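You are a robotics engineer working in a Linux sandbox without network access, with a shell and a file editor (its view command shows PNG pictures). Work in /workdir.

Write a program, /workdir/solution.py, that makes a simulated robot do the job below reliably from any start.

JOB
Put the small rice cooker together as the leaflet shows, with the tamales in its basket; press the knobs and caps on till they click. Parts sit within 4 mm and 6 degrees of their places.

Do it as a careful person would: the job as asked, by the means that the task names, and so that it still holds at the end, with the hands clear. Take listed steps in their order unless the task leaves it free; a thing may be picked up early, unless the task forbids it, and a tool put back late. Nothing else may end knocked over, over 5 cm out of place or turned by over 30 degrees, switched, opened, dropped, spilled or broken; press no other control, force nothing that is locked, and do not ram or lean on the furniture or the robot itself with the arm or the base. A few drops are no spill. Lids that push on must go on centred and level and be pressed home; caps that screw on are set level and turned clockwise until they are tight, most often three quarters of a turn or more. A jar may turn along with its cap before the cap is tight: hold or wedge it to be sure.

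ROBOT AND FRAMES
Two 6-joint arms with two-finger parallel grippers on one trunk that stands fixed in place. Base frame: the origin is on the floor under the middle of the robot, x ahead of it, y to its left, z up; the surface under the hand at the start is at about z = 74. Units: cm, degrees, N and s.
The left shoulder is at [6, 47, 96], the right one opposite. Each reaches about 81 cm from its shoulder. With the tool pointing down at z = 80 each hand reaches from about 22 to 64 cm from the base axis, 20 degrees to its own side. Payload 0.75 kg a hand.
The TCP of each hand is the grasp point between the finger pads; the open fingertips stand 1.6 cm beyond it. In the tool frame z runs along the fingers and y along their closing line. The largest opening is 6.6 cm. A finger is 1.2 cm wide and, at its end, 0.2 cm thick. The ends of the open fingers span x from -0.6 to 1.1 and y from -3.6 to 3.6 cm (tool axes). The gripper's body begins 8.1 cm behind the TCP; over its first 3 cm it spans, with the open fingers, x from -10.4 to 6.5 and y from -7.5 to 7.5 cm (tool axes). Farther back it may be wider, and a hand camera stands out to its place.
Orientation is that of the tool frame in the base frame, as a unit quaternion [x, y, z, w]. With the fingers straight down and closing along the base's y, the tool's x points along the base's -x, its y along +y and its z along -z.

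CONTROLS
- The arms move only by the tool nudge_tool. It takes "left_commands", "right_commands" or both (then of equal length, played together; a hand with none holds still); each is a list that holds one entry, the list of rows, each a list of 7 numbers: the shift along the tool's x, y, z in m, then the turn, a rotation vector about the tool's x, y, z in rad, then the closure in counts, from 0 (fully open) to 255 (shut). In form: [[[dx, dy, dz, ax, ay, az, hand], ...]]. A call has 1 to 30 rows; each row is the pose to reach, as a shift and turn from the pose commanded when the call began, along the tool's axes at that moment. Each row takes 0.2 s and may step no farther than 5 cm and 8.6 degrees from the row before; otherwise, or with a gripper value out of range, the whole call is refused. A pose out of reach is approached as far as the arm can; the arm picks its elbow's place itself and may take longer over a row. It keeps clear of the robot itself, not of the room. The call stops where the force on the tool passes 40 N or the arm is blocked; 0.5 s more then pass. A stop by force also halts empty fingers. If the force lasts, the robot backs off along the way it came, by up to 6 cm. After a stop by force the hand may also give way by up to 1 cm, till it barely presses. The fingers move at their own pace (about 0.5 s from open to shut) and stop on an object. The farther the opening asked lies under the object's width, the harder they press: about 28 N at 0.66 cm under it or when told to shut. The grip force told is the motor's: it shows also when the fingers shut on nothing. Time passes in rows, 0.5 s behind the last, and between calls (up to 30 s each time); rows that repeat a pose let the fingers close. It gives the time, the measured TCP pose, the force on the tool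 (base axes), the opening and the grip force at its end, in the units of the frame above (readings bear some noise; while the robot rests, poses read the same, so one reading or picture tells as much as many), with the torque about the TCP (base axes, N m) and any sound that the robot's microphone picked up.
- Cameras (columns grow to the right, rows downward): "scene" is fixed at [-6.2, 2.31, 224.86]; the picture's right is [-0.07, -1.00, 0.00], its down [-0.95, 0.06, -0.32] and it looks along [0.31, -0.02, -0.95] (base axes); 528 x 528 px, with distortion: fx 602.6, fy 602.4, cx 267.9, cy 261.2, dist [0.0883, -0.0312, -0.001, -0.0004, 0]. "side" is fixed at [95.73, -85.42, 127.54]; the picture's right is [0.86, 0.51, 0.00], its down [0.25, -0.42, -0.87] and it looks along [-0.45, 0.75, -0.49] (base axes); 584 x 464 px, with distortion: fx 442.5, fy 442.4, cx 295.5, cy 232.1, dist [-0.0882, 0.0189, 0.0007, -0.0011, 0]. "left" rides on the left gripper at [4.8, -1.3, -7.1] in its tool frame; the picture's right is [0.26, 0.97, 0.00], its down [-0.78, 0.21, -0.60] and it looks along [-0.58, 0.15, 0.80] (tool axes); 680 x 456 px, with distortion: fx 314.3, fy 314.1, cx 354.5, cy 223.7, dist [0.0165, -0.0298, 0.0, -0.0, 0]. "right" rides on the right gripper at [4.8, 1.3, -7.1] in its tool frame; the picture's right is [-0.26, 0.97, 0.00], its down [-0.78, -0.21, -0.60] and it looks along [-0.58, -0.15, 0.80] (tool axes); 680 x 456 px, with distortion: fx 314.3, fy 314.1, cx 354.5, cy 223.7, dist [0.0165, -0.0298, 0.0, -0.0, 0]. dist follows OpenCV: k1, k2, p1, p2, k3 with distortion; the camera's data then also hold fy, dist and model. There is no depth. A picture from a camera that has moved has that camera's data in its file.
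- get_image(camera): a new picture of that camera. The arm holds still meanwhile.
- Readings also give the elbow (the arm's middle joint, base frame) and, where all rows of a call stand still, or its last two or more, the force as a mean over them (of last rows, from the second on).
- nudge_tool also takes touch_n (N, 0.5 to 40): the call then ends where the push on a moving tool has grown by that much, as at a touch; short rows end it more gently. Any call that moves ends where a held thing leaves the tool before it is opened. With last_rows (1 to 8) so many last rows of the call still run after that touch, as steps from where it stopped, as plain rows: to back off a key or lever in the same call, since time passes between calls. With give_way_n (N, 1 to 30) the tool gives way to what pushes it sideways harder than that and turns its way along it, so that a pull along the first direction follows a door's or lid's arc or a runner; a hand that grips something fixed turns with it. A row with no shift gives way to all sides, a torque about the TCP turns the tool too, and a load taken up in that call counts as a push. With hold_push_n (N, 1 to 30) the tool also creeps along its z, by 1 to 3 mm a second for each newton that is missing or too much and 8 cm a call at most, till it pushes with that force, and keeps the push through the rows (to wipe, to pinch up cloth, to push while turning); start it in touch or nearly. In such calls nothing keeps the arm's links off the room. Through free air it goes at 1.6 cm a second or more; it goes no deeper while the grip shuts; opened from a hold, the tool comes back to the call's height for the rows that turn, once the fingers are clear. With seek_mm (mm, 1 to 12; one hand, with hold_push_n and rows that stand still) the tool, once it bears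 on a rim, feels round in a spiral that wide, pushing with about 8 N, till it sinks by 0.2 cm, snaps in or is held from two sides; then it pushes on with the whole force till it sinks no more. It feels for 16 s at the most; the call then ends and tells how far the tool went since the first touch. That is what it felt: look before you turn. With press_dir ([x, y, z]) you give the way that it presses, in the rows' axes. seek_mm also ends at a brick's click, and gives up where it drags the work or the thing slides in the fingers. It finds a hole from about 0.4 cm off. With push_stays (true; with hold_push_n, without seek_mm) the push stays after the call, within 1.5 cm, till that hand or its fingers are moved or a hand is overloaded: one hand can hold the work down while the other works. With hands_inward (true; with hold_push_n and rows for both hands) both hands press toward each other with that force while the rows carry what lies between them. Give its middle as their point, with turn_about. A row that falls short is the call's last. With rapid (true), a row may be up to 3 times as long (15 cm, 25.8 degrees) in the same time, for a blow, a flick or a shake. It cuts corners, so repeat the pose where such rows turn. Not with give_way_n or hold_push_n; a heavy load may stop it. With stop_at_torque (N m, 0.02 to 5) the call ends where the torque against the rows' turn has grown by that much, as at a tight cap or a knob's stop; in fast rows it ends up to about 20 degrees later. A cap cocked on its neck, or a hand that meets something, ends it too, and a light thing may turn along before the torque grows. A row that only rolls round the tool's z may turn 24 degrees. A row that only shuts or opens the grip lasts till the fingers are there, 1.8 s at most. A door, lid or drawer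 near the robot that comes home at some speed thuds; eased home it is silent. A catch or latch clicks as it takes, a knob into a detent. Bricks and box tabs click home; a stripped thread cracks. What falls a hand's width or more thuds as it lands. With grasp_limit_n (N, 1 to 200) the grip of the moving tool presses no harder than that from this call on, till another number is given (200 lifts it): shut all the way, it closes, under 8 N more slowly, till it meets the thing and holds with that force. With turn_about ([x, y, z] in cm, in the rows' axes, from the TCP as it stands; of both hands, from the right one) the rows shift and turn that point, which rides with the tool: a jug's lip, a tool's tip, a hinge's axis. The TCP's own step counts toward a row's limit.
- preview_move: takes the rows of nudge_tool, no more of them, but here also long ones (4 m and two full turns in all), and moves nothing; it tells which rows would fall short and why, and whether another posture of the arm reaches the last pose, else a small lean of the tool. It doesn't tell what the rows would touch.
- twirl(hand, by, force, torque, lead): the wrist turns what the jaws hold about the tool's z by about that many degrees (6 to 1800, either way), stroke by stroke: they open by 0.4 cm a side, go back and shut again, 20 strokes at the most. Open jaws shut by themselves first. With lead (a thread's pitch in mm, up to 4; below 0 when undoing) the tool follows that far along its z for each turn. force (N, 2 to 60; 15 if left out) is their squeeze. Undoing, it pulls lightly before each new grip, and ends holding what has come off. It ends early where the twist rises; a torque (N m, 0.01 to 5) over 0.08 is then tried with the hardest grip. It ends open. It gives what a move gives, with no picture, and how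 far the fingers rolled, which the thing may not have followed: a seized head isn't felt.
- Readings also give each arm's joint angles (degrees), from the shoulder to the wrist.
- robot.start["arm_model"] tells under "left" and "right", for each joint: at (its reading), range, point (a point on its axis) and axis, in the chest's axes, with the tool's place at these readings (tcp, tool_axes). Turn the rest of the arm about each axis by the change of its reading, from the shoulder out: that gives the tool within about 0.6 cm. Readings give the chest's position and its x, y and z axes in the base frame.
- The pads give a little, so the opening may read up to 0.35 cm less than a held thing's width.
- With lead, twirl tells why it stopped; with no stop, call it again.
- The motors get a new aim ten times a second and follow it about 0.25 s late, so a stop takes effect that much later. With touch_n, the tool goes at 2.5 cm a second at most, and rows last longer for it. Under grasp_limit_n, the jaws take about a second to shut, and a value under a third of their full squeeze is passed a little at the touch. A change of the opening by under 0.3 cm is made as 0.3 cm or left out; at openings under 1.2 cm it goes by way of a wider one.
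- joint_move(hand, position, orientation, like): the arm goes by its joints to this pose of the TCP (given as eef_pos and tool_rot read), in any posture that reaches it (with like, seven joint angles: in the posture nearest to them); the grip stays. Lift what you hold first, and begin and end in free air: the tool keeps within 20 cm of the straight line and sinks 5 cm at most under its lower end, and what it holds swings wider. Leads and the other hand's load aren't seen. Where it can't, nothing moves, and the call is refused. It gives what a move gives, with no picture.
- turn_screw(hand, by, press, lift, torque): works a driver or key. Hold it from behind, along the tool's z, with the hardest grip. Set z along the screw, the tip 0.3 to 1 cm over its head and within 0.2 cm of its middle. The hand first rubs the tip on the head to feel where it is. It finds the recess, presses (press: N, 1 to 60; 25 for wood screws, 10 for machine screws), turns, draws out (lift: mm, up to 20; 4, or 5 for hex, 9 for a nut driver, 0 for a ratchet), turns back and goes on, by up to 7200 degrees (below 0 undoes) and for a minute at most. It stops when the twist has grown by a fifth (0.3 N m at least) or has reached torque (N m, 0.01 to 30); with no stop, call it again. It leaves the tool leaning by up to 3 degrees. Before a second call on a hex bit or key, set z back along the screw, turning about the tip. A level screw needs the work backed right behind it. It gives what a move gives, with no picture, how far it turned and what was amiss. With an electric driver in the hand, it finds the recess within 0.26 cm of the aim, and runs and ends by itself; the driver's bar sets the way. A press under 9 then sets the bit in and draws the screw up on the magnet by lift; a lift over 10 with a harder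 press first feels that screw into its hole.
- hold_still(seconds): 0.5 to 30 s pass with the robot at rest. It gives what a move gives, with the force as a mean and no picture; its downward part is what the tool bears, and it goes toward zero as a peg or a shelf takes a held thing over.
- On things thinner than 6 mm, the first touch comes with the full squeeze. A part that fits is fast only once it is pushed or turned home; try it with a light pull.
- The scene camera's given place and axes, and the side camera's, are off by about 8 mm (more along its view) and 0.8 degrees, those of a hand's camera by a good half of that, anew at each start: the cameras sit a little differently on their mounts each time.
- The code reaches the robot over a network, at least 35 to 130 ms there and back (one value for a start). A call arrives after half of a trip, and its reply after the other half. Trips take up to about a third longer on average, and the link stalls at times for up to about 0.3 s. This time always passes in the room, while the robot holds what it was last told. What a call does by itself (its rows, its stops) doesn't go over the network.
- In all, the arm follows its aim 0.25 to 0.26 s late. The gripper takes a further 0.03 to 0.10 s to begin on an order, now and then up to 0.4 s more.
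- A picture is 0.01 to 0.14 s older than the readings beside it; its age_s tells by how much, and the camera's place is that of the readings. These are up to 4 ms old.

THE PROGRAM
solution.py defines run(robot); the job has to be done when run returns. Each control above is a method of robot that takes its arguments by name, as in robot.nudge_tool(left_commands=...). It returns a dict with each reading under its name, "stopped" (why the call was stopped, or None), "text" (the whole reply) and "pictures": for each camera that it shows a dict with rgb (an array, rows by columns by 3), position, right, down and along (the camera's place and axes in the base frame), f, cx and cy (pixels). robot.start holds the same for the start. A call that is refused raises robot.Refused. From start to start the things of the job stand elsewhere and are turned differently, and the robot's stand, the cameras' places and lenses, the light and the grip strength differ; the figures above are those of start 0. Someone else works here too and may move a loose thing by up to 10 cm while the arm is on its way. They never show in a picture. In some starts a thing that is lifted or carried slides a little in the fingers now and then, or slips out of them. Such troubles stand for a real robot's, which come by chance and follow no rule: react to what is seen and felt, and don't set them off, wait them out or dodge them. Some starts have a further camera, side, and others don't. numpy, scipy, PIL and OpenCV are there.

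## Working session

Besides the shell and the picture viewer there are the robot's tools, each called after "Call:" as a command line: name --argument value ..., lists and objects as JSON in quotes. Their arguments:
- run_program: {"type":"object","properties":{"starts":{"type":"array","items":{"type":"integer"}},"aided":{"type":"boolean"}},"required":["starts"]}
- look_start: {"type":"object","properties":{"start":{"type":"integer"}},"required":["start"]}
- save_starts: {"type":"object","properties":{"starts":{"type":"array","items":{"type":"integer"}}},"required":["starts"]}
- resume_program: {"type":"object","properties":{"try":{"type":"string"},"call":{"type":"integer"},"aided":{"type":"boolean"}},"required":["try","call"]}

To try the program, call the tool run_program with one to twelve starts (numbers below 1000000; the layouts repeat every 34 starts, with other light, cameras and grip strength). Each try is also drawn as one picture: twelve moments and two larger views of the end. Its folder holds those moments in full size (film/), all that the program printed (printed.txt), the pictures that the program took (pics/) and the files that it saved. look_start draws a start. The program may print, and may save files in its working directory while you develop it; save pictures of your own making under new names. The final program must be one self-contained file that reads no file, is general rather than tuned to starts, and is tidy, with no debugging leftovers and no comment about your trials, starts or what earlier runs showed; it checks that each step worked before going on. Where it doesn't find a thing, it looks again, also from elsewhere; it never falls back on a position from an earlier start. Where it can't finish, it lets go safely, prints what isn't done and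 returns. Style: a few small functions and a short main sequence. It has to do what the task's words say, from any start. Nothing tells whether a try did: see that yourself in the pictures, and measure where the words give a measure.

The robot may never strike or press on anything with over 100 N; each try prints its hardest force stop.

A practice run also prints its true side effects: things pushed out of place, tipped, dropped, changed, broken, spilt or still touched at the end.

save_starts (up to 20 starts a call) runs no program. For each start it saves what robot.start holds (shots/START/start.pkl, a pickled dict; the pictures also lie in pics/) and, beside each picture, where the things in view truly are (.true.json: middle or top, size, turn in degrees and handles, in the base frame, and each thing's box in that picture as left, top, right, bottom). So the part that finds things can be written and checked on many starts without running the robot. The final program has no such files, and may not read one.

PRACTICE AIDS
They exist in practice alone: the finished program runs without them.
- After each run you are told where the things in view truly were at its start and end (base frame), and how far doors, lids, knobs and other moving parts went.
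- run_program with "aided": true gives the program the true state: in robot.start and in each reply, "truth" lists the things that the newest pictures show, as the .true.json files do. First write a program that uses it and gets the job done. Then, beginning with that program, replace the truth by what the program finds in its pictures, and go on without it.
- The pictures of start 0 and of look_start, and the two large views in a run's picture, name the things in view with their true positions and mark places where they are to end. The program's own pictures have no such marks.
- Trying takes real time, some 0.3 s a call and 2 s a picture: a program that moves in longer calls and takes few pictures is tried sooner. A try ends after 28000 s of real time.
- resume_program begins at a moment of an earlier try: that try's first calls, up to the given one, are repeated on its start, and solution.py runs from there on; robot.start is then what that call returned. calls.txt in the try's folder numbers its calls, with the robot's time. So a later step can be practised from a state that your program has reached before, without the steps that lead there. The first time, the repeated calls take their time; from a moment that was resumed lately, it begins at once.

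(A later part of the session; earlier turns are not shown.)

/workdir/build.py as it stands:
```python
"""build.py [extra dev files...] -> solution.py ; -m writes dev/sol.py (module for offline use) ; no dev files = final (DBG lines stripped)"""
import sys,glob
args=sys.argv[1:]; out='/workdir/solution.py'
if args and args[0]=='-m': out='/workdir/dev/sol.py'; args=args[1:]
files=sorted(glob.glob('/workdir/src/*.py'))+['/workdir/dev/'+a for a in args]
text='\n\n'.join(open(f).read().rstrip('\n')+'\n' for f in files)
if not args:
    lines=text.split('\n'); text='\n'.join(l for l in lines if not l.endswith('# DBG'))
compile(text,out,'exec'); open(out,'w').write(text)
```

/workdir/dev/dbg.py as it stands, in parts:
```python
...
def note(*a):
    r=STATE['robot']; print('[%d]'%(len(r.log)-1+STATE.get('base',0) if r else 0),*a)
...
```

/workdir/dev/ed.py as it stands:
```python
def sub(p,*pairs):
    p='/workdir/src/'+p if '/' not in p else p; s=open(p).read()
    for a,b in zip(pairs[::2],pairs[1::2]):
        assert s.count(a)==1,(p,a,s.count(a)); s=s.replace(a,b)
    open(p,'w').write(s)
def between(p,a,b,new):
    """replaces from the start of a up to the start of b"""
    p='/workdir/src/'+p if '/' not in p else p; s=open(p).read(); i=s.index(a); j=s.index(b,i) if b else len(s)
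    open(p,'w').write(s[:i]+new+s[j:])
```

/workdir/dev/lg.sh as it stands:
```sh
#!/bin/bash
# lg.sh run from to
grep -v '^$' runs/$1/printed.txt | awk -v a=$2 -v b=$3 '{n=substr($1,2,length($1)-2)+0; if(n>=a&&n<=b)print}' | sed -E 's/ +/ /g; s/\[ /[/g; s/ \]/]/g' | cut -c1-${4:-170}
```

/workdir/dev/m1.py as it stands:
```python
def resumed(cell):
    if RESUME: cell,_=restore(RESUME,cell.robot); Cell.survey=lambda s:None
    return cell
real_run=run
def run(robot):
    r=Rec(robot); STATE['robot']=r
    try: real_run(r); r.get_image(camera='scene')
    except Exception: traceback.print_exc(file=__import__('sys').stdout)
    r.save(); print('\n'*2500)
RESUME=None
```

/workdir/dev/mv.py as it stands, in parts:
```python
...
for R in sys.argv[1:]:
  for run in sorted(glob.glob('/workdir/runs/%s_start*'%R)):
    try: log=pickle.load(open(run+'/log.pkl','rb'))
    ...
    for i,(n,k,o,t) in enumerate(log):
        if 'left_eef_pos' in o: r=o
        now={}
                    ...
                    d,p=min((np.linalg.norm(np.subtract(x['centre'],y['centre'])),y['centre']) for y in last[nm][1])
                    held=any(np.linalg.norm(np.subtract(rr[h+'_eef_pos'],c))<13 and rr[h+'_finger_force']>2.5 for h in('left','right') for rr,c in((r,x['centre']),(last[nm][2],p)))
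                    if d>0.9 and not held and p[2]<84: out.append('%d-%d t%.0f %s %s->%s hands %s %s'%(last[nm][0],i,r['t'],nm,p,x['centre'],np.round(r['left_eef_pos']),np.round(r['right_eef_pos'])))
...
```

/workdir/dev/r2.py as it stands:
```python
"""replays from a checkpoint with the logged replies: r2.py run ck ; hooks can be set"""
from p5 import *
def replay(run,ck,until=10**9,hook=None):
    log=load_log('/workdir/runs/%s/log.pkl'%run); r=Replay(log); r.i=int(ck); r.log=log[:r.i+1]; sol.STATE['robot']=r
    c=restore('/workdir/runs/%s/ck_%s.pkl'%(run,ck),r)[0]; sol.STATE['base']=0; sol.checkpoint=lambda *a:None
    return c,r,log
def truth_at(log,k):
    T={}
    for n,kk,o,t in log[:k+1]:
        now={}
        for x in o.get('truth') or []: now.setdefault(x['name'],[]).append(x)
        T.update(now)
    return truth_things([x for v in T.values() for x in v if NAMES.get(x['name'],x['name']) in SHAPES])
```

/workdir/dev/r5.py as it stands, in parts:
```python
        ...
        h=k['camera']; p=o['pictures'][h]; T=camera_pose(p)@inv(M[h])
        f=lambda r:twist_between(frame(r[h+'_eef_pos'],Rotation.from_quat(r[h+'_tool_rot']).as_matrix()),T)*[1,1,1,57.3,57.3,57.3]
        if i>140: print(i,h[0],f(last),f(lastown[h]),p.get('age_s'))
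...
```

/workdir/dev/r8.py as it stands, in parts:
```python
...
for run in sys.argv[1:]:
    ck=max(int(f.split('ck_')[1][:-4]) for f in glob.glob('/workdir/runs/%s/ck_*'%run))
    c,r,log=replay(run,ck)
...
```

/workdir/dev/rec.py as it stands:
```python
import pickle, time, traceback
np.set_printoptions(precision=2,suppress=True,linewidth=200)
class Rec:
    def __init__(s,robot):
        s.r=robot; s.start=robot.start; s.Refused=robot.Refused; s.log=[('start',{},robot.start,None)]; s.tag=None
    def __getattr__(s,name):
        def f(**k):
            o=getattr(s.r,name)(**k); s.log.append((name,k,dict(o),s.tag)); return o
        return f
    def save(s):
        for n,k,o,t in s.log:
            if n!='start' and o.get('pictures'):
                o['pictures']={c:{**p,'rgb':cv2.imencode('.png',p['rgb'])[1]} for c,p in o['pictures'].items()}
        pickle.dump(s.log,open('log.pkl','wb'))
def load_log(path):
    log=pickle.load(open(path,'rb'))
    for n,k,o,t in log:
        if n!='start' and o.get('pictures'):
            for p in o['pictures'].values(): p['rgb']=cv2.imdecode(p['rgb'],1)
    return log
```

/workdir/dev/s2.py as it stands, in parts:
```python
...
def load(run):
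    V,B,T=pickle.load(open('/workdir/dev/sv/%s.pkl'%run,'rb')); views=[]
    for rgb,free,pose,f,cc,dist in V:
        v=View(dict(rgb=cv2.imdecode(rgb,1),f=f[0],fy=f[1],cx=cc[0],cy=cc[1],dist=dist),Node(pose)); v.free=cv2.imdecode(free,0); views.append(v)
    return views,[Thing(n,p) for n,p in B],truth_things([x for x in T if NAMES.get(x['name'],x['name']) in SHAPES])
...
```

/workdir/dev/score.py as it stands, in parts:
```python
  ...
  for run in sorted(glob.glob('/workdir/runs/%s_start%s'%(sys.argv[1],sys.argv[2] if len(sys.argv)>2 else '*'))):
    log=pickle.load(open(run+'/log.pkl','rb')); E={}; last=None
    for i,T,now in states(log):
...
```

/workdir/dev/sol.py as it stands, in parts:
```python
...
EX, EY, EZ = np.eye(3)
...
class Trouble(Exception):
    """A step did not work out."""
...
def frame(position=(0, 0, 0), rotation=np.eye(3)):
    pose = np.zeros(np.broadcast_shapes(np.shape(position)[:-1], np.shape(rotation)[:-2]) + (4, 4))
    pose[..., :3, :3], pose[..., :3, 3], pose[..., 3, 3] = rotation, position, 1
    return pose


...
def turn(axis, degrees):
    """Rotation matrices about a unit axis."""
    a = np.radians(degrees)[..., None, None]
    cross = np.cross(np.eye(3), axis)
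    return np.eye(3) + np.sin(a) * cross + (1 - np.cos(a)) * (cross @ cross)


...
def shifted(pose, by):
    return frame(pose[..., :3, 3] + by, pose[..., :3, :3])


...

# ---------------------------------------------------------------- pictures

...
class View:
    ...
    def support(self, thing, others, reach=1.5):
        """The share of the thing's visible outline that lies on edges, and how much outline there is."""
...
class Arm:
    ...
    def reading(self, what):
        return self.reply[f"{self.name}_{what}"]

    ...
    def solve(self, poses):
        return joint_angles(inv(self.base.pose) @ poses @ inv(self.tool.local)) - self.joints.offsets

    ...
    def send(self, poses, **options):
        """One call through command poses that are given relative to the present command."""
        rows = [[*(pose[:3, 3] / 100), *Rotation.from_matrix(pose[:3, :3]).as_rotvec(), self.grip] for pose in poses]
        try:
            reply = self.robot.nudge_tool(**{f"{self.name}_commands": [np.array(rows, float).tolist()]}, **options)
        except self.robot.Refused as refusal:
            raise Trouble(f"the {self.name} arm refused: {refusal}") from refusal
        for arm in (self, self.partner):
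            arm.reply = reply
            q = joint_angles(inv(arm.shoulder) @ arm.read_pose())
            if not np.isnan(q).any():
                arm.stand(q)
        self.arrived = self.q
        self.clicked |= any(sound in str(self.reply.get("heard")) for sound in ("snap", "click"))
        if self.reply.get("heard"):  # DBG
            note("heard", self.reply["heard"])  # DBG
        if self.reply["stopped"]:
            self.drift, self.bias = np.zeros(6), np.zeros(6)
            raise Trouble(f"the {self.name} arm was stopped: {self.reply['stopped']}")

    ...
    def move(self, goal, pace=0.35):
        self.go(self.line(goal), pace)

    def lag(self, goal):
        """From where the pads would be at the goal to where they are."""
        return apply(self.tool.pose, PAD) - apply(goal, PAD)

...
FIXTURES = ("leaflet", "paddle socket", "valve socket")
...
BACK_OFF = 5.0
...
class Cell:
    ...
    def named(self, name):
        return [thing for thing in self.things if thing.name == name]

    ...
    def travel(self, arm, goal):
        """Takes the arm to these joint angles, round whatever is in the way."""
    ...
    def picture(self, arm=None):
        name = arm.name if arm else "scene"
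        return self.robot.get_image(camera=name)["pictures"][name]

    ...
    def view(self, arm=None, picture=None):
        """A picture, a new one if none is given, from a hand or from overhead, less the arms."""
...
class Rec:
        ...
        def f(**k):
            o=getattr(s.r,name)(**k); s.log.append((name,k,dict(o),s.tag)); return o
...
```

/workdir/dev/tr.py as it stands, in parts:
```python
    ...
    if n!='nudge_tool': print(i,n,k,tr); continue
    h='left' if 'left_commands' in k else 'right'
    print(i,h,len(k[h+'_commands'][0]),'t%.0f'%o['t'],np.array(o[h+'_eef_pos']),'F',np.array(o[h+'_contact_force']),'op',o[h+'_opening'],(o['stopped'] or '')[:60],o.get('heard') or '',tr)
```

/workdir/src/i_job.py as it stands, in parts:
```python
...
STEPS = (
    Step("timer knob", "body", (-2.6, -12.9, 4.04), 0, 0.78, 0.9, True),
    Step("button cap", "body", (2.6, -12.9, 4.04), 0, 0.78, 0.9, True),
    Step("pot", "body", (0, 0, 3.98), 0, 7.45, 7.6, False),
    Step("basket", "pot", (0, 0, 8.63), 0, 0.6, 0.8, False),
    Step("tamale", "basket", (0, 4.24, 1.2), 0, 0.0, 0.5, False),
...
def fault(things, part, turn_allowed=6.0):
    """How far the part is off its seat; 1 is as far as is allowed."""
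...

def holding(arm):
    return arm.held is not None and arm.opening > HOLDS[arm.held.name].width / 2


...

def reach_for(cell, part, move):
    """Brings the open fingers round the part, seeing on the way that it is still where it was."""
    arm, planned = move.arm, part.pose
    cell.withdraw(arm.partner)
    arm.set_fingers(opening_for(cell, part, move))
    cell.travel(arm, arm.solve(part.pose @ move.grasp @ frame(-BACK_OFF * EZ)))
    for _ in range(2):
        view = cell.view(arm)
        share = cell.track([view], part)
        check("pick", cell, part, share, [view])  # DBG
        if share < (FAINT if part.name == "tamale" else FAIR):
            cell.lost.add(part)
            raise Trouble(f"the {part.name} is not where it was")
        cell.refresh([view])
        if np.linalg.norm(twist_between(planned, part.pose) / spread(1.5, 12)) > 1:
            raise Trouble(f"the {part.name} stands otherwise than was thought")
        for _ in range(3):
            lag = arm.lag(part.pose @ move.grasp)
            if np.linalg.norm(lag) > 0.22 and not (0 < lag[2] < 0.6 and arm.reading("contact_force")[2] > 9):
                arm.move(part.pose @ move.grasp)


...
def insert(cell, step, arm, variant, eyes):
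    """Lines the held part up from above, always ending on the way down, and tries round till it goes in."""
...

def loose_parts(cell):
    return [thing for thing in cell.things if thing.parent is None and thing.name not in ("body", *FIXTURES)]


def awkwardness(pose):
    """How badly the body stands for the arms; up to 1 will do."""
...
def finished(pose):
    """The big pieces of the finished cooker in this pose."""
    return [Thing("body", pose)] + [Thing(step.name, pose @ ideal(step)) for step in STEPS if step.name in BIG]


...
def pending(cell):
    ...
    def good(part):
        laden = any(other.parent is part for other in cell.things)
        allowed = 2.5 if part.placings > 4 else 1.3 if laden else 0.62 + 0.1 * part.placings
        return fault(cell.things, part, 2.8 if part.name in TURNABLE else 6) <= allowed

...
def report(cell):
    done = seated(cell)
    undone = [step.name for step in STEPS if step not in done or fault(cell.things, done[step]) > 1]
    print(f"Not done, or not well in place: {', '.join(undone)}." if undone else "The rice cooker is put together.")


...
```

```bash
cd /workdir && cat > dev/tb.py <<'EOF'
"""tamale jumps at release: along the hand's heading / across"""
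from score import *
from scipy.spatial.transform import Rotation
np.set_printoptions(precision=2,suppress=True,linewidth=200)
for R in sys.argv[1:]:
  for run in sorted(glob.glob('/workdir/runs/%s_start*'%R)):
    log=pickle.load(open(run+'/log.pkl','rb'))
    for i,(n,k,o,t) in enumerate(log):
        if n!='nudge_tool': continue
        h='left' if 'left_commands' in k else 'right'; rows=k[h+'_commands'][0]
        if len(rows)==2 and abs(rows[0][6]-255*(1-3.4/6.59))<.1 and o[h+'_eef_pos'][2]>87:
            j=max(j for j in range(i) if log[j][0]=='nudge_tool'); 
            if log[j][2][h+'_finger_force']<2: continue
            Rm=Rotation.from_quat(o[h+'_tool_rot']).as_matrix(); f=Rm[:,2]*[1,1,0]; f/=np.linalg.norm(f); A=np.array([f,np.cross([0,0,1],f),[0,0,1]])
            P=[]
            for m in (j,i,i+1):
                x=min((x for x in log[m][2]['truth'] if x['name']=='tamale'),key=lambda x:np.linalg.norm(np.subtract(x['centre'],o[h+'_eef_pos']))); P.append((A@x['centre'],x['tilt']))
            print(run.split('/')[-1].ljust(12),i,h[0],'tilt %.0f'%np.degrees(np.arccos(-Rm[2,2])),'T',[p[1] for p in P],'open',P[1][0]-P[0][0],'back',P[2][0]-P[1][0],'tool',A@np.subtract(o[h+'_eef_pos'],log[j][2][h+'_eef_pos']))
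EOF
cd dev; python tb.py 017 018
```

```text
017_start10  226 l tilt 35 T [7, 0, 0] open [ 0.03  0.2  -0.3 ] back [-0.02 -0.1   0.  ] tool [ 0.08 -0.    0.09]
017_start10  253 l tilt 14 T [1, 0, 0] open [ 0.03 -0.09  0.  ] back [0. 0. 0.] tool [ 0.09 -0.08 -0.08]
017_start10  285 l tilt 30 T [1, 0, 0] open [ 0.   0.  -0.3] back [0. 0. 0.] tool [ 0.04 -0.06  0.05]
017_start10  495 r tilt 48 T [0, 0, 0] open [0. 0. 0.] back [0. 0. 0.] tool [ 0.   -0.04  0.  ]
017_start15  205 r tilt 19 T [7, 0, 0] open [ 0.17 -0.14 -0.5 ] back [0. 0. 0.] tool [ 0.14 -0.03  0.14]
017_start15  233 l tilt 32 T [6, 0, 0] open [ 0.01 -0.1   0.  ] back [0. 0. 0.] tool [-0.01 -0.04 -0.01]
017_start15  261 l tilt 26 T [1, 0, 0] open [ 0.   0.  -0.6] back [0. 0. 0.] tool [ 0.   -0.1  -0.52]
017_start17  396 l tilt 1 T [1, 0, 0] open [0. 0. 0.] back [0. 0. 0.] tool [-0.03  0.07 -0.13]
017_start17  422 l tilt 4 T [1, 0, 0] open [ 0.   0.  -0.1] back [0. 0. 0.] tool [-0.01  0.03 -0.09]
017_start17  450 l tilt 1 T [1, 0, 0] open [-0.03 -0.1  -0.7 ] back [0. 0. 0.] tool [-0.04 -0.01 -0.09]
017_start17  700 r tilt 39 T [0, 0, 0] open [0. 0. 0.] back [0. 0. 0.] tool [-0.03  0.01  0.02]
017_start2   207 l tilt 5 T [1, 0, 0] open [0. 0. 0.] back [0. 0. 0.] tool [-0.01  0.   -0.05]
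017_start2   237 l tilt 4 T [0, 0, 0] open [ 0.09  0.05 -0.2 ] back [-0.09 -0.05  0.1 ] tool [ 0.04  0.11 -0.24]
017_start2   265 l tilt 3 T [2, 0, 0] open [ 0.05 -0.09 -0.3 ] back [0. 0. 0.] tool [ 0.03 -0.02 -0.14]
017_start32  166 r tilt 38 T [8, 0, 0] open [ 0.02 -0.1  -0.1 ] back [-0.02  0.1   0.  ] tool [ 0.03 -0.01 -0.12]
017_start32  201 l tilt 37 T [6, 0, 0] open [ 0.11 -0.09  0.  ] back [0. 0. 0.] tool [ 0.05 -0.05 -0.1 ]
017_start32  232 l tilt 35 T [0, 0, 0] open [ 0.1  -0.01 -0.2 ] back [0. 0. 0.] tool [ 0.08 -0.11 -0.05]
017_start32  477 r tilt 45 T [0, 0, 0] open [0. 0. 0.] back [0. 0. 0.] tool [ 0.01 -0.06  0.05]
017_start38  198 l tilt 43 T [14, 0, 0] open [ 0.05  0.19 -0.2 ] back [0. 0. 0.] tool [-0.   -0.04  0.03]
017_start38  237 l tilt 20 T [0, 0, 0] open [-0.   0.1  0. ] back [0. 0. 0.] tool [-0.02  0.02  0.11]
017_start38  265 l tilt 31 T [1, 0, 0] open [ 0.   0.  -0.4] back [0. 0. 0.] tool [ 0.01 -0.01  0.11]
017_start40  202 l tilt 16 T [0, 0, 0] open [0. 0. 0.] back [0. 0. 0.] tool [ 0.06 -0.06 -0.22]
017_start40  228 l tilt 16 T [0, 0, 0] open [ 0.04 -0.14  0.1 ] back [-0.41 -0.12  0.  ] tool [-0.04 -0.01 -0.05]
017_start40  248 l tilt 16 T [0, 0, 0] open [-0.04 -0.09 -0.3 ] back [0. 0. 0.] tool [ 0.07 -0.2   0.09]
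017_start40  268 l tilt 16 T [1, 0, 0] open [ 0.   0.  -0.1] back [0. 0. 0.] tool [-0.    0.02 -0.15]
017_start40  302 l tilt 8 T [1, 0, 0] open [-0.1   0.03 -0.2 ] back [0. 0. 0.] tool [-0.06  0.03 -0.41]
017_start40  513 r tilt 50 T [0, 0, 0] open [0. 0. 0.] back [0. 0. 0.] tool [ 0.05 -0.    0.03]
017_start40  534 r tilt 49 T [0, 0, 0] open [0. 0. 0.] back [0. 0. 0.] tool [-0.05 -0.   -0.12]
017_start7   206 l tilt 33 T [7, 0, 0] open [-0.01  0.22 -0.1 ] back [0. 0. 0.] tool [-0.    0.04 -0.01]
017_start7   235 l tilt 22 T [0, 0, 0] open [0. 0. 0.] back [0. 0. 0.] tool [0.06 0.04 0.12]
017_start7   260 l tilt 32 T [1, 0, 0] open [-0.02 -0.1   0.  ] back [0. 0. 0.] tool [-0.08  0.12 -0.01]
017_start7   281 r tilt 25 T [7, 0, 0] open [ 0.  -0.1 -0.1] back [-0.21  0.19  0.  ] tool [ 0.06 -0.05 -0.08]
017_start7   311 l tilt 21 T [1, 0, 0] open [ 0.   0.  -0.5] back [0. 0. 0.] tool [ 0.02 -0.04  0.13]
017_start7   522 r tilt 41 T [0, 0, 0] open [0. 0. 0.] back [0. 0. 0.] tool [ 0.   0.  -0.2]
018_start13  240 l tilt 30 T [7, 0, 0] open [ 0.13  0.05 -0.1 ] back [0. 0. 0.] tool [-0.03 -0.07 -0.02]
018_start13  261 l tilt 29 T [7, 0, 0] open [ 0.12  0.28 -0.2 ] back [0. 0. 0.] tool [ 0.01 -0.04  0.15]
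018_start13  290 l tilt 15 T [0, 0, 0] open [-0.1   0.02  0.1 ] back [0. 0. 0.] tool [-0.04 -0.03 -0.02]
018_start13  314 l tilt 29 T [7, 0, 0] open [-0.01  0.22 -0.3 ] back [0. 0. 0.] tool [ 0.05 -0.04  0.08]
018_start13  345 l tilt 20 T [2, 0, 0] open [-0.03 -0.1  -0.3 ] back [0. 0. 0.] tool [-0.05 -0.04 -0.19]
018_start16  217 l tilt 27 T [1, 0, 0] open [-0.06 -0.08 -0.1 ] back [0. 0. 0.] tool [-0.02 -0.07 -0.16]
018_start16  247 l tilt 15 T [1, 0, 0] open [-0.09  0.04 -0.1 ] back [0. 0. 0.] tool [-0.04 -0.07  0.02]
018_start16  279 l tilt 25 T [1, 0, 0] open [ 0.   0.  -0.2] back [0. 0. 0.] tool [ 0.07 -0.02  0.03]
018_start16  306 l tilt 17 T [0, 0, 0] open [ 0.   0.  -0.5] back [0. 0. 0.] tool [ 0.07  0.02 -0.07]
018_start16  509 r tilt 40 T [0, 0, 0] open [0. 0. 0.] back [0. 0. 0.] tool [0.07 0.01 0.05]
018_start22  203 l tilt 20 T [1, 0, 0] open [ 0.   0.  -0.3] back [0. 0. 0.] tool [ 0.04 -0.01  0.13]
018_start22  229 l tilt 18 T [6, 0, 0] open [-0.02 -0.1   0.  ] back [0. 0. 0.] tool [ 0.02 -0.05 -0.02]
018_start22  258 l tilt 17 T [1, 0, 0] open [-0.08  0.06 -0.2 ] back [0. 0. 0.] tool [-0.01 -0.15 -0.16]
018_start22  468 r tilt 45 T [0, 0, 0] open [0. 0. 0.] back [0. 0. 0.] tool [0.07 0.02 0.08]
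018_start24  174 l tilt 40 T [14, 0, 0] open [ 0.09  0.29 -0.1 ] back [-0.12 -0.07  0.  ] tool [-0.05  0.08 -0.02]
018_start24  208 l tilt 39 T [6, 0, 0] open [ 0.01 -0.1  -0.1 ] back [0. 0. 0.] tool [ 0.1  -0.04  0.  ]
018_start24  238 l tilt 36 T [1, 0, 0] open [ 0.   0.  -0.3] back [0. 0. 0.] tool [-0.01 -0.04  0.15]
018_start3   189 l tilt 45 T [15, 0, 0] open [ 0.07  0.19 -0.2 ] back [-0.09  0.03  0.  ] tool [-0.05  0.03  0.01]
018_start3   217 l tilt 39 T [7, 0, 0] open [ 0.   0.  -0.1] back [0. 0. 0.] tool [ 0.06 -0.08 -0.07]
018_start3   245 l tilt 36 T [0, 0, 0] open [ 0.1  -0.01 -0.3 ] back [0. 0. 0.] tool [ 0.02  0.01 -0.02]
018_start3   448 r tilt 49 T [0, 0, 0] open [0. 0. 0.] back [0. 0. 0.] tool [-0.06 -0.01 -0.18]
018_start31  175 r tilt 42 T [14, 0, 0] open [ 0.09 -0.18 -0.1 ] back [-0.04  0.09  0.  ] tool [ 0.02 -0.01 -0.02]
018_start31  215 l tilt 33 T [1, 0, 0] open [ 0.   0.  -0.4] back [0. 0. 0.] tool [0.06 0.   0.14]
018_start31  263 r tilt 22 T [1, 0, 0] open [-0.1  -0.01 -0.4 ] back [0. 0. 0.] tool [-0.03  0.03 -0.18]
018_start31  470 r tilt 48 T [0, 0, 0] open [0. 0. 0.] back [0. 0. 0.] tool [ 0.03 -0.02 -0.09]
018_start51  271 l tilt 1 T [0, 0, 0] open [0.  0.  0.1] back [0. 0. 0.] tool [ 0.02 -0.01 -0.04]
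018_start51  303 l tilt 14 T [1, 0, 0] open [ 0.   0.  -0.2] back [0. 0. 0.] tool [-0.03 -0.02  0.05]
018_start51  330 l tilt 1 T [0, 0, 0] open [ 0.   0.  -0.3] back [0. 0. 0.] tool [ 0.01 -0.05 -0.08]
018_start70  261 l tilt 4 T [1, 0, 0] open [0. 0. 0.] back [0. 0. 0.] tool [ 0.14  0.04 -0.15]
018_start70  288 l tilt 5 T [0, 0, 0] open [0. 0. 0.] back [0. 0. 0.] tool [-0.01  0.   -0.11]
018_start70  320 l tilt 3 T [0, 0, 0] open [ 0.   0.  -0.3] back [0. 0. 0.] tool [-0.03 -0.02  0.03]
018_start70  525 r tilt 36 T [0, 0, 0] open [0. 0. 0.] back [0. 0. 0.] tool [-0.1  -0.01 -0.25]
```

```bash
cd /workdir && for r in 017_start17 018_start51 017_start2 017_start40 018_start70; do echo == $r; grep -E "final (tamale|basket)|placed tamale" runs/$r/printed.txt | sed -E 's/ +/ /g; s/\[ /[/g; s/ \]/]/g' | cut -c1-130; done; python dev/score.py 018 51 "basket,pot" | tail -30
```

```text
== 017_start17
[371] final basket 0.47 off [-0.07 0.03 -0.01] t0.2 y0.3 | err [-0.05 0.04 0.02] T0 dy0 z8.6
[399] placed tamale 0.75/0.35 off [0. -0.25 -0.07] t0.8 y0.0 | err [-0. 0.07 -0.17] T0 dy-1 z1.2
[399] final tamale 0.63 off [-0.02 -0.25 -0.02] t0.2 y0.1 | err [-0.01 0.06 -0.12] T0 dy-0 z1.2
[425] placed tamale 0.75/0.16 off [-0.08 -0.04 -0.07] t0.6 y0.9 | err [0.02 -0.03 -0.17] T0 dy-1 z1.2
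[425] placed tamale 0.71/0.30 off [-0.04 -0.25 -0.03] t0.2 y0.2 | err [-0.03 0.07 -0.13] T0 dy-0 z1.2
[425] final tamale 0.36 off [-0.1 -0.07 -0.01] t0.2 y0.9 | err [-0. -0.05 -0.12] T0 dy-1 z1.2
[453] placed tamale 0.73/0.56 off [0.04 -0.22 -0.12] t0.6 y1.0 | err [0.07 0.05 -0.22] T0 dy-1 z1.2
[453] placed tamale 0.70/0.14 off [-0.05 -0.03 -0.04] t0.2 y0.9 | err [0.03 -0. -0.14] T0 dy-1 z1.2
[453] placed tamale 0.65/0.45 off [-0.03 -0.25 -0.03] t0.2 y0.8 | err [-0.01 0.07 -0.13] T0 dy0 z1.2
[453] final tamale 0.59 off [0.02 -0.24 -0.03] t0.2 y1.0 | err [0.05 0.04 -0.13] T0 dy-1 z1.2
== 018_start51
[248] final basket 0.29 off [-0.09 -0.09 -0.02] t0.2 y0.7 | err [0.03 0.01 0.01] T0 dy-0 z8.6
[274] placed tamale 0.78/0.51 off [-0.13 -0.04 -0.08] t0.5 y0.2 | err [-0.03 0.08 -0.17] T0 dy-0 z1.2
[274] final tamale 0.36 off [-0.13 -0.06 -0.03] t0.2 y0.2 | err [-0.03 0.07 -0.12] T0 dy0 z1.2
[306] placed tamale 0.74/0.52 off [-0.18 -0.01 -0.08] t1.1 y0.2 | err [0.1 0.06 -0.19] T0 dy1 z1.2
[306] placed tamale 0.72/0.20 off [-0.08 -0.08 -0.05] t0.2 y0.1 | err [0.05 0.05 -0.14] T0 dy0 z1.2
[306] final tamale 0.47 off [-0.19 -0.04 -0.02] t0.2 y0.3 | err [0.07 0.04 -0.13] T0 dy1 z1.2
[333] placed tamale 0.73/0.63 off [-0.22 -0.03 -0.11] t1.3 y0.3 | err [-0.01 0.06 -0.21] T0 dy1 z1.2
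[333] placed tamale 0.67/0.32 off [-0.09 -0.08 -0.05] t0.2 y0.2 | err [0.01 0.06 -0.13] T0 dy0 z1.2
[333] placed tamale 0.68/0.48 off [-0.25 -0.02 -0.05] t0.3 y0.1 | err [0.03 0.06 -0.16] T0 dy1 z1.2
[333] final tamale 0.57 off [-0.23 -0.05 -0.03] t0.2 y0.4 | err [-0.03 0.05 -0.13] T0 dy1 z1.2
== 017_start2
[175] final basket 0.38 off [-0.03 0.05 -0.01] t0.2 y0.5 | err [-0.1 -0.01 0.02] T0 dy1 z8.6
[210] placed tamale 0.73/0.34 off [-0.08 -0.2 -0.14] t0.2 y0.9 | err [-0.14 0.05 -0.24] T0 dy-1 z1.2
[210] final tamale 0.57 off [-0.1 -0.21 -0.05] t0.2 y0.9 | err [-0.15 0.05 -0.15] T0 dy-1 z1.2
[240] placed tamale 0.76/0.46 off [-0.03 0.02 -0.07] t0.5 y0.1 | err [-0.01 -0.03 -0.17] T0 dy0 z1.2
[240] placed tamale 0.69/0.27 off [-0.04 -0.17 -0.07] t0.2 y1.1 | err [-0.08 0.09 -0.17] T0 dy-1 z1.2
[240] final tamale 0.36 off [-0.04 0. -0.01] t0.2 y0.0 | err [-0.04 -0.04 -0.11] T0 dy0 z1.2
[268] placed tamale 0.76/0.51 off [0.02 -0.17 -0.08] t1.0 y0.4 | err [0.07 0.09 -0.18] T0 dy-0 z1.2
[268] placed tamale 0.67/0.42 off [0.01 -0.15 -0.06] t0.2 y1.6 | err [-0.03 0.1 -0.16] T0 dy-0 z1.2
[268] placed tamale 0.65/0.28 off [0.03 0.06 -0.03] t0.2 y0.1 | err [0.03 0.02 -0.13] T0 dy0 z1.2
[268] final tamale 0.48 off [0.01 -0.19 -0.03] t0.2 y0.3 | err [0.05 0.08 -0.13] T0 dy-0 z1.2
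== 017_start40
[178] final basket 0.44 off [0.06 0.05 -0.01] t0.3 y0.6 | err [-0. -0.04 0.02] T0 dy-0 z8.6
[205] placed tamale 0.71/0.41 off [0.05 -0.22 -0.06] t0.8 y0.8 | err [-0.02 0.01 -0.15] T0 dy-0 z1.2
[205] final tamale 0.60 off [0.05 -0.24 -0.04] t0.4 y0.9 | err [-0.04 0.01 -0.14] T0 dy-0 z1.2
[231] placed tamale 0.72/0.67 off [-0.21 -0.17 -0.08] t1.4 y0.7 | err [-0.02 -0.01 -0.19] T0 dy1 z1.2
[231] placed tamale 0.68/0.34 off [-0.09 -0.18 -0.06] t0.4 y0.7 | err [-0.16 0.07 -0.15] T0 dy-0 z1.2
[231] final tamale 1.14 off [-0.25 -0.19 -0.01] t0.4 y0.7 | err [-0.09 -0.02 -0.12] T0 dy1 z1.2
[251] placed tamale 0.73/0.37 off [0.16 -0. -0.14] t0.4 y0.6 | err [-0.08 0.14 -0.23] T0 dy-0 z1.2
[251] placed tamale 0.70/0.51 off [-0.19 -0.12 -0.04] t0.3 y0.7 | err [-0.05 0.05 -0.15] T0 dy0 z1.2
[251] final tamale 0.40 off [0.16 -0.03 -0.06] t0.3 y0.6 | err [-0.08 0.13 -0.15] T0 dy-0 z1.2
[271] placed tamale 0.69/0.73 off [0.17 -0. -0.06] t0.6 y0.2 | err [-0.03 0.05 -0.18] T0 dy0 z1.2
[271] placed tamale 0.60/0.33 off [0.18 -0.05 -0.06] t0.3 y1.3 | err [-0.06 0.11 -0.15] T0 dy0 z1.2
[271] final tamale 0.40 off [0.13 -0.03 -0.01] t0.3 y0.3 | err [-0.08 0.03 -0.12] T0 dy0 z1.2
[305] placed tamale 0.65/0.56 off [0.01 -0.05 -0.08] t0.5 y0.3 | err [0. 0.07 -0.18] T0 dy0 z1.2
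[305] placed tamale 0.69/0.58 off [0.18 -0.03 -0.01] t0.4 y0.5 | err [-0.03 0.04 -0.12] T0 dy0 z1.2
[305] placed tamale 0.67/0.45 off [0.2 -0.01 -0.06] t0.3 y1.2 | err [-0.02 0.15 -0.15] T0 dy-0 z1.2
[305] final tamale 0.72 off [0.02 -0.07 -0.02] t0.3 y0.2 | err [0.01 0.06 -0.12] T0 dy0 z1.2
== 018_start70
[232] final basket 0.35 off [0. 0.04 -0.03] t0.2 y0.6 | err [-0.06 -0.03 0.] T0 dy1 z8.6
[264] placed tamale 0.66/0.40 off [0.01 0. -0.02] t0.1 y0.9 | err [-0.02 0.12 -0.12] T0 dy0 z1.2
[264] final tamale 0.28 off [0.01 -0.01 -0.02] t0.3 y1.0 | err [-0.02 0.11 -0.13] T0 dy0 z1.2
[291] placed tamale 0.69/0.42 off [0.12 -0.12 -0.02] t1.0 y1.6 | err [0.09 -0.05 -0.12] T0 dy-0 z1.2
[291] placed tamale 0.68/0.31 off [0.03 0.01 -0.03] t0.3 y1.6 | err [0.01 0.13 -0.13] T0 dy1 z1.2
[291] final tamale 0.42 off [0.1 -0.14 0.01] t0.3 y1.5 | err [0.06 -0.06 -0.09] T0 dy-0 z1.2
[323] placed tamale 0.71/0.42 off [0.07 -0.1 -0.08] t0.3 y1.7 | err [-0.06 0.03 -0.18] T0 dy-0 z1.2
[323] placed tamale 0.57/0.47 off [0. -0.02 -0.03] t0.3 y1.6 | err [-0. 0.1 -0.13] T0 dy1 z1.2
[323] placed tamale 0.72/0.63 off [0.1 -0.11 -0.01] t0.3 y1.8 | err [0.05 -0.03 -0.1] T0 dy-0 z1.2
[323] final tamale 0.34 off [0.06 -0.13 -0.02] t0.3 y1.6 | err [-0.07 0.02 -0.12] T0 dy-0 z1.2
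203 poot(-0.1 -0.1 0.0|0 T0)
206 poot(0.1 0.2 0.0|0 T0)
207 poot(0.3 0.0 0.1|0 T1)
208 poot(0.3 0.0 0.1|0 T0)
210 poot(0.3 0.0 0.0|0 T0)
230 poot(0.3 0.0 0.0|0 T0) baet(0.1 0.0 1.8|2 T1)
233 poot(0.3 0.0 0.0|0 T0) baet(-0.2 0.1 1.6|2 T0)
234 poot(0.3 0.0 0.0|0 T0) baet(0.2 0.1 1.2|1 T1)
235 poot(0.3 0.1 0.0|0 T0) baet(0.1 0.0 0.5|1 T1)
236 poot(0.3 0.1 0.0|0 T0) baet(-0.0 0.1 0.1|1 T1)
239 poot(0.3 0.1 0.0|0 T0) baet(-0.1 -0.1 0.1|1 T0)
243 poot(0.3 0.1 0.0|0 T0) baet(-0.1 -0.1 -0.0|1 T0)
386 poot(0.3 0.1 0.0|0 T0) baet(-0.1 -0.2 -0.0|1 T0)
453 poot(0.3 0.1 0.0|0 T0) baet(-0.1 -0.1 -0.0|1 T0)
479 poot(0.2 0.1 0.0|0 T0) baet(0.0 -0.1 -0.0|1 T0)
51   15 ta1 2.6 ta1 2.9 ta0 3.2 pae 1.4/3
```

```bash
cd /workdir && grep -h " final " runs/01[78]_start*/printed.txt | sed -E 's/^\[[0-9]+\] final ([a-z ]+) ([0-9.inf]+) .*/\1:\2/' | python -c "
import sys,collections
D=collections.defaultdict(list)
for l in sys.stdin:
    n,v=l.strip().split(':'); D[n].append(float(v))
for n,v in D.items():
    if max(v)>0: print(n,len(v),' '.join('%.2f'%x for x in sorted(v)[::-1][:16]))
"; dev/lg.sh 018_start13 293 352 200 | grep -E "final|placed|plan" | cut -c1-150
```

```text
pot 16 0.56 0.53 0.50 0.47 0.46 0.45 0.39 0.26 0.25 0.24 0.24 0.22 0.17 0.15 0.15 0.07
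basket 16 0.65 0.49 0.47 0.44 0.43 0.42 0.40 0.38 0.37 0.35 0.30 0.29 0.22 0.17 0.16 0.15
tamale 55 1.14 0.85 0.81 0.72 0.71 0.69 0.68 0.66 0.65 0.63 0.62 0.61 0.60 0.59 0.57 0.57
inner lid 16 0.55 0.53 0.50 0.48 0.45 0.43 0.34 0.33 0.30 0.28 0.27 0.27 0.26 0.23 0.17 0.13
outer lid 17 0.44 0.42 0.42 0.35 0.34 0.34 0.33 0.30 0.29 0.27 0.25 0.25 0.25 0.22 0.20 0.19
float valve 17 0.82 0.55 0.34 0.23 0.23 0.21 0.19 0.19 0.18 0.17 0.14 0.11 0.11 0.10 0.07 0.05
paddle holder 16 0.33 0.31 0.26 0.23 0.23 0.21 0.19 0.19 0.14 0.12 0.12 0.11 0.10 0.09 0.08 0.02
drip cup 16 0.34 0.32 0.27 0.27 0.26 0.22 0.21 0.19 0.19 0.18 0.13 0.11 0.11 0.07 0.04 0.04
paddle 19 1.83 1.66 1.00 0.60 0.34 0.31 0.29 0.29 0.25 0.21 0.21 0.20 0.17 0.15 0.14 0.12
[293] placed tamale 0.78/0.43 off [-0.02 0.06 -0.1] t0.8 y0.1 | err [0.07 -0.04 -0.23] T0 dy0 z1.2
[293] placed tamale 0.67/0.25 off [0.31 0.17 -0.05] t0.3 y0.5 | err [0.1 -0.03 -0.12] T0 dy-1 z1.2
[293] final tamale 0.41 off [-0.05 0.02 -0.03] t0.2 y0.0 | err [0.02 -0.06 -0.16] T0 dy0 z1.2
[293] plan tamale left 6.36 True engaged tilt 30.0 lean 7.0 0.1 0.8
[317] placed tamale 0.66/0.29 off [0.23 0.12 -0.08] t0.9 y0.1 | err [0.15 0. -0.15] T0 dy0 z1.2
[317] placed tamale 0.74/0.44 off [-0. 0.03 -0.04] t0.2 y0.2 | err [0.07 -0.05 -0.17] T0 dy-0 z1.2
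[317] final tamale 0.55 off [0.19 0.11 -0.03] t0.2 y0.0 | err [0.09 -0.01 -0.1] T0 dy0 z1.2
[317] plan tamale left 3.42 True tilt 20.0 lean 0.0 0.4 1.0
[348] placed tamale 0.71/0.11 off [-0.03 0.24 -0.08] t0.7 y0.3 | err [0.14 -0.02 -0.18] T0 dy-0 z1.2
[348] placed tamale 0.69/0.26 off [0.07 0.05 -0.04] t0.2 y0.2 | err [0.15 -0.03 -0.17] T0 dy0 z1.2
[348] placed tamale 0.59/0.19 off [0.24 0.09 -0.03] t0.2 y0.1 | err [0.14 -0.03 -0.1] T0 dy0 z1.2
[348] final tamale 0.57 off [-0.05 0.22 -0.03] t0.2 y0.3 | err [0.12 -0.02 -0.13] T0 dy-0 z1.2
[348] plan inner lid right 0.39 True tilt 50.0 lean 0.0 0.0 0.1
```

```bash
cd /workdir && cat > dev/r9.py <<'EOF'
"""overhead supports, right and shifted"""
from r2 import *
import os,glob; os.chdir('/tmp')
R={}
for run in sys.argv[1:]:
    ck=min(int(f.split('ck_')[1][:-4]) for f in glob.glob('/workdir/runs/%s/ck_*'%run))
    c,r,log=replay(run,ck)
    pic=[o['pictures']['scene'] for n,k,o,t in log if n=='get_image' and k['camera']=='scene'][0]
    v=c.view(None,pic)
    for t in c.things:
        if t.name in FIXTURES: continue
        a=v.support(t,c.things); p=t.local; b=[]
        for d in (3,6):
            for y in range(0,360,45): t.local=shifted(p,d*turn(EZ,y)@EX); b.append(v.support(t,c.things)[0])
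        t.local=p; R.setdefault(t.name,[]).append((*a,np.median(b),max(b)))
for n,a in R.items(): a=np.array(a); print(n.ljust(14),'right',np.sort(a[:,0])[[0,1,len(a)//2]],'amount',np.sort(a[:,1])[[0,len(a)//2]],'shifted med',a[:,2].mean().round(2),'max',a[:,3].max().round(2))
EOF
cd dev && OMP_NUM_THREADS=1 python r9.py 017_start{2,7,10,17,40,38,15,32} 018_start{3,13,16,22,24,31,70,51}
```

```text
body           right [0.66 0.67 0.71] amount [476.5 497.6] shifted med 0.13 max 0.24
basket         right [0.54 0.54 0.6 ] amount [296.9 321.3] shifted med 0.18 max 0.34
pot            right [0.54 0.59 0.72] amount [129. 159.] shifted med 0.12 max 0.39
outer lid      right [0.66 0.67 0.78] amount [ 18.5 261.5] shifted med 0.09 max 0.26
inner lid      right [0.46 0.48 0.6 ] amount [ 25. 190.] shifted med 0.06 max 0.37
drip cup       right [0.   0.61 0.8 ] amount [ 0. 95.] shifted med 0.07 max 0.23
vent cap       right [0.46 0.52 0.68] amount [42.5 47.5] shifted med 0.08 max 0.4
button cap     right [0.   0.42 0.56] amount [ 0.  45.5] shifted med 0.06 max 0.46
float valve    right [0.   0.22 0.57] amount [ 0.  60.5] shifted med 0.07 max 0.36
paddle holder  right [0.65 0.66 0.69] amount [18. 81.] shifted med 0.09 max 0.3
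lid knob       right [0.42 0.49 0.57] amount [67. 70.] shifted med 0.07 max 0.21
paddle         right [0.33 0.34 0.62] amount [ 77.5 105. ] shifted med 0.06 max 0.28
timer knob     right [0.14 0.42 0.67] amount [11.  47.5] shifted med 0.06 max 0.84
tamale         right [0.   0.33 0.69] amount [ 0. 83.] shifted med 0.12 max 0.6
```

```bash
cd /workdir && cat > /tmp/e4.py <<'EOF'
import sys; sys.path.insert(0,'/workdir/dev')
from ed import *
sub('i_job.py','''def reach_for(cell, part, move):
    """Brings the open fingers round the part, seeing on the way that it is still where it was."""
''','''def see_table(cell):
    """Sees from overhead that the loose things are still where they were."""
    view = cell.view()
    for thing in cell.named("body") + loose_parts(cell):
        share, amount = view.support(thing, cell.things, 2.5)
        note("overhead", thing.name, round(share, 2), round(amount)) if amount > 40 and share < 0.35 else 0  # DBG
        if amount > 40 and share < 0.2:
            cell.lost.add(thing)
    if cell.lost:
        raise Trouble("something has been moved")


def reach_for(cell, part, move):
    """Brings the open fingers round the part, seeing on the way that it and its neighbours are still where they were."""
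''','''    cell.travel(arm, arm.solve(part.pose @ move.grasp @ frame(-BACK_OFF * EZ)))
''','''    cell.travel(arm, arm.solve(part.pose @ move.grasp @ frame(-BACK_OFF * EZ)))
    if len(part.failures) < 4:
        see_table(cell)
''','''            lag = arm.lag(part.pose @ move.grasp)
            if np.linalg.norm(lag) > 0.22 and not (0 < lag[2] < 0.6 and arm.reading("contact_force")[2] > 9):
''','''            lag, force = arm.lag(part.pose @ move.grasp), arm.reading("contact_force")[2]
            if 0.6 < lag[2] < 3 and force > 15:
                raise Trouble(f"something keeps the hand from the {part.name}")
            if np.linalg.norm(lag) > 0.22 and not (0 < lag[2] < 0.6 and force > 9):
''','''else 0.62 + 0.1 * part.placings''','''else 0.55 + 0.08 * part.placings''',
'''if step not in done or fault(cell.things, done[step]) > 1]''','''
              if step not in done or done[step].placings > 4 and fault(cell.things, done[step]) > 1]''',
'''for step in STEPS 
''','''for step in STEPS
''',
'''def loose_parts(cell):
    return [thing for thing in cell.things if thing.parent is None and thing.name not in ("body", *FIXTURES)]


''','',
'''def holding(arm):''','''def loose_parts(cell):
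    return [thing for thing in cell.things if thing.parent is None and thing.name not in ("body", *FIXTURES)]


def holding(arm):''')
EOF
python /tmp/e4.py && python build.py rec.py dbg.py m1.py && python build.py -m rec.py dbg.py && grep -n "^def report" -A8 src/i_job.py
```

```text
646:def report(cell):
647-    done = seated(cell)
648-    undone = [step.name for step in STEPS
649-              if step not in done or done[step].placings > 4 and fault(cell.things, done[step]) > 1]
650-    print(f"Not done, or not well in place: {', '.join(undone)}." if undone else "The rice cooker is put together.")
651-
652-
653-def run(robot):
654-    cell = Cell(robot)
```

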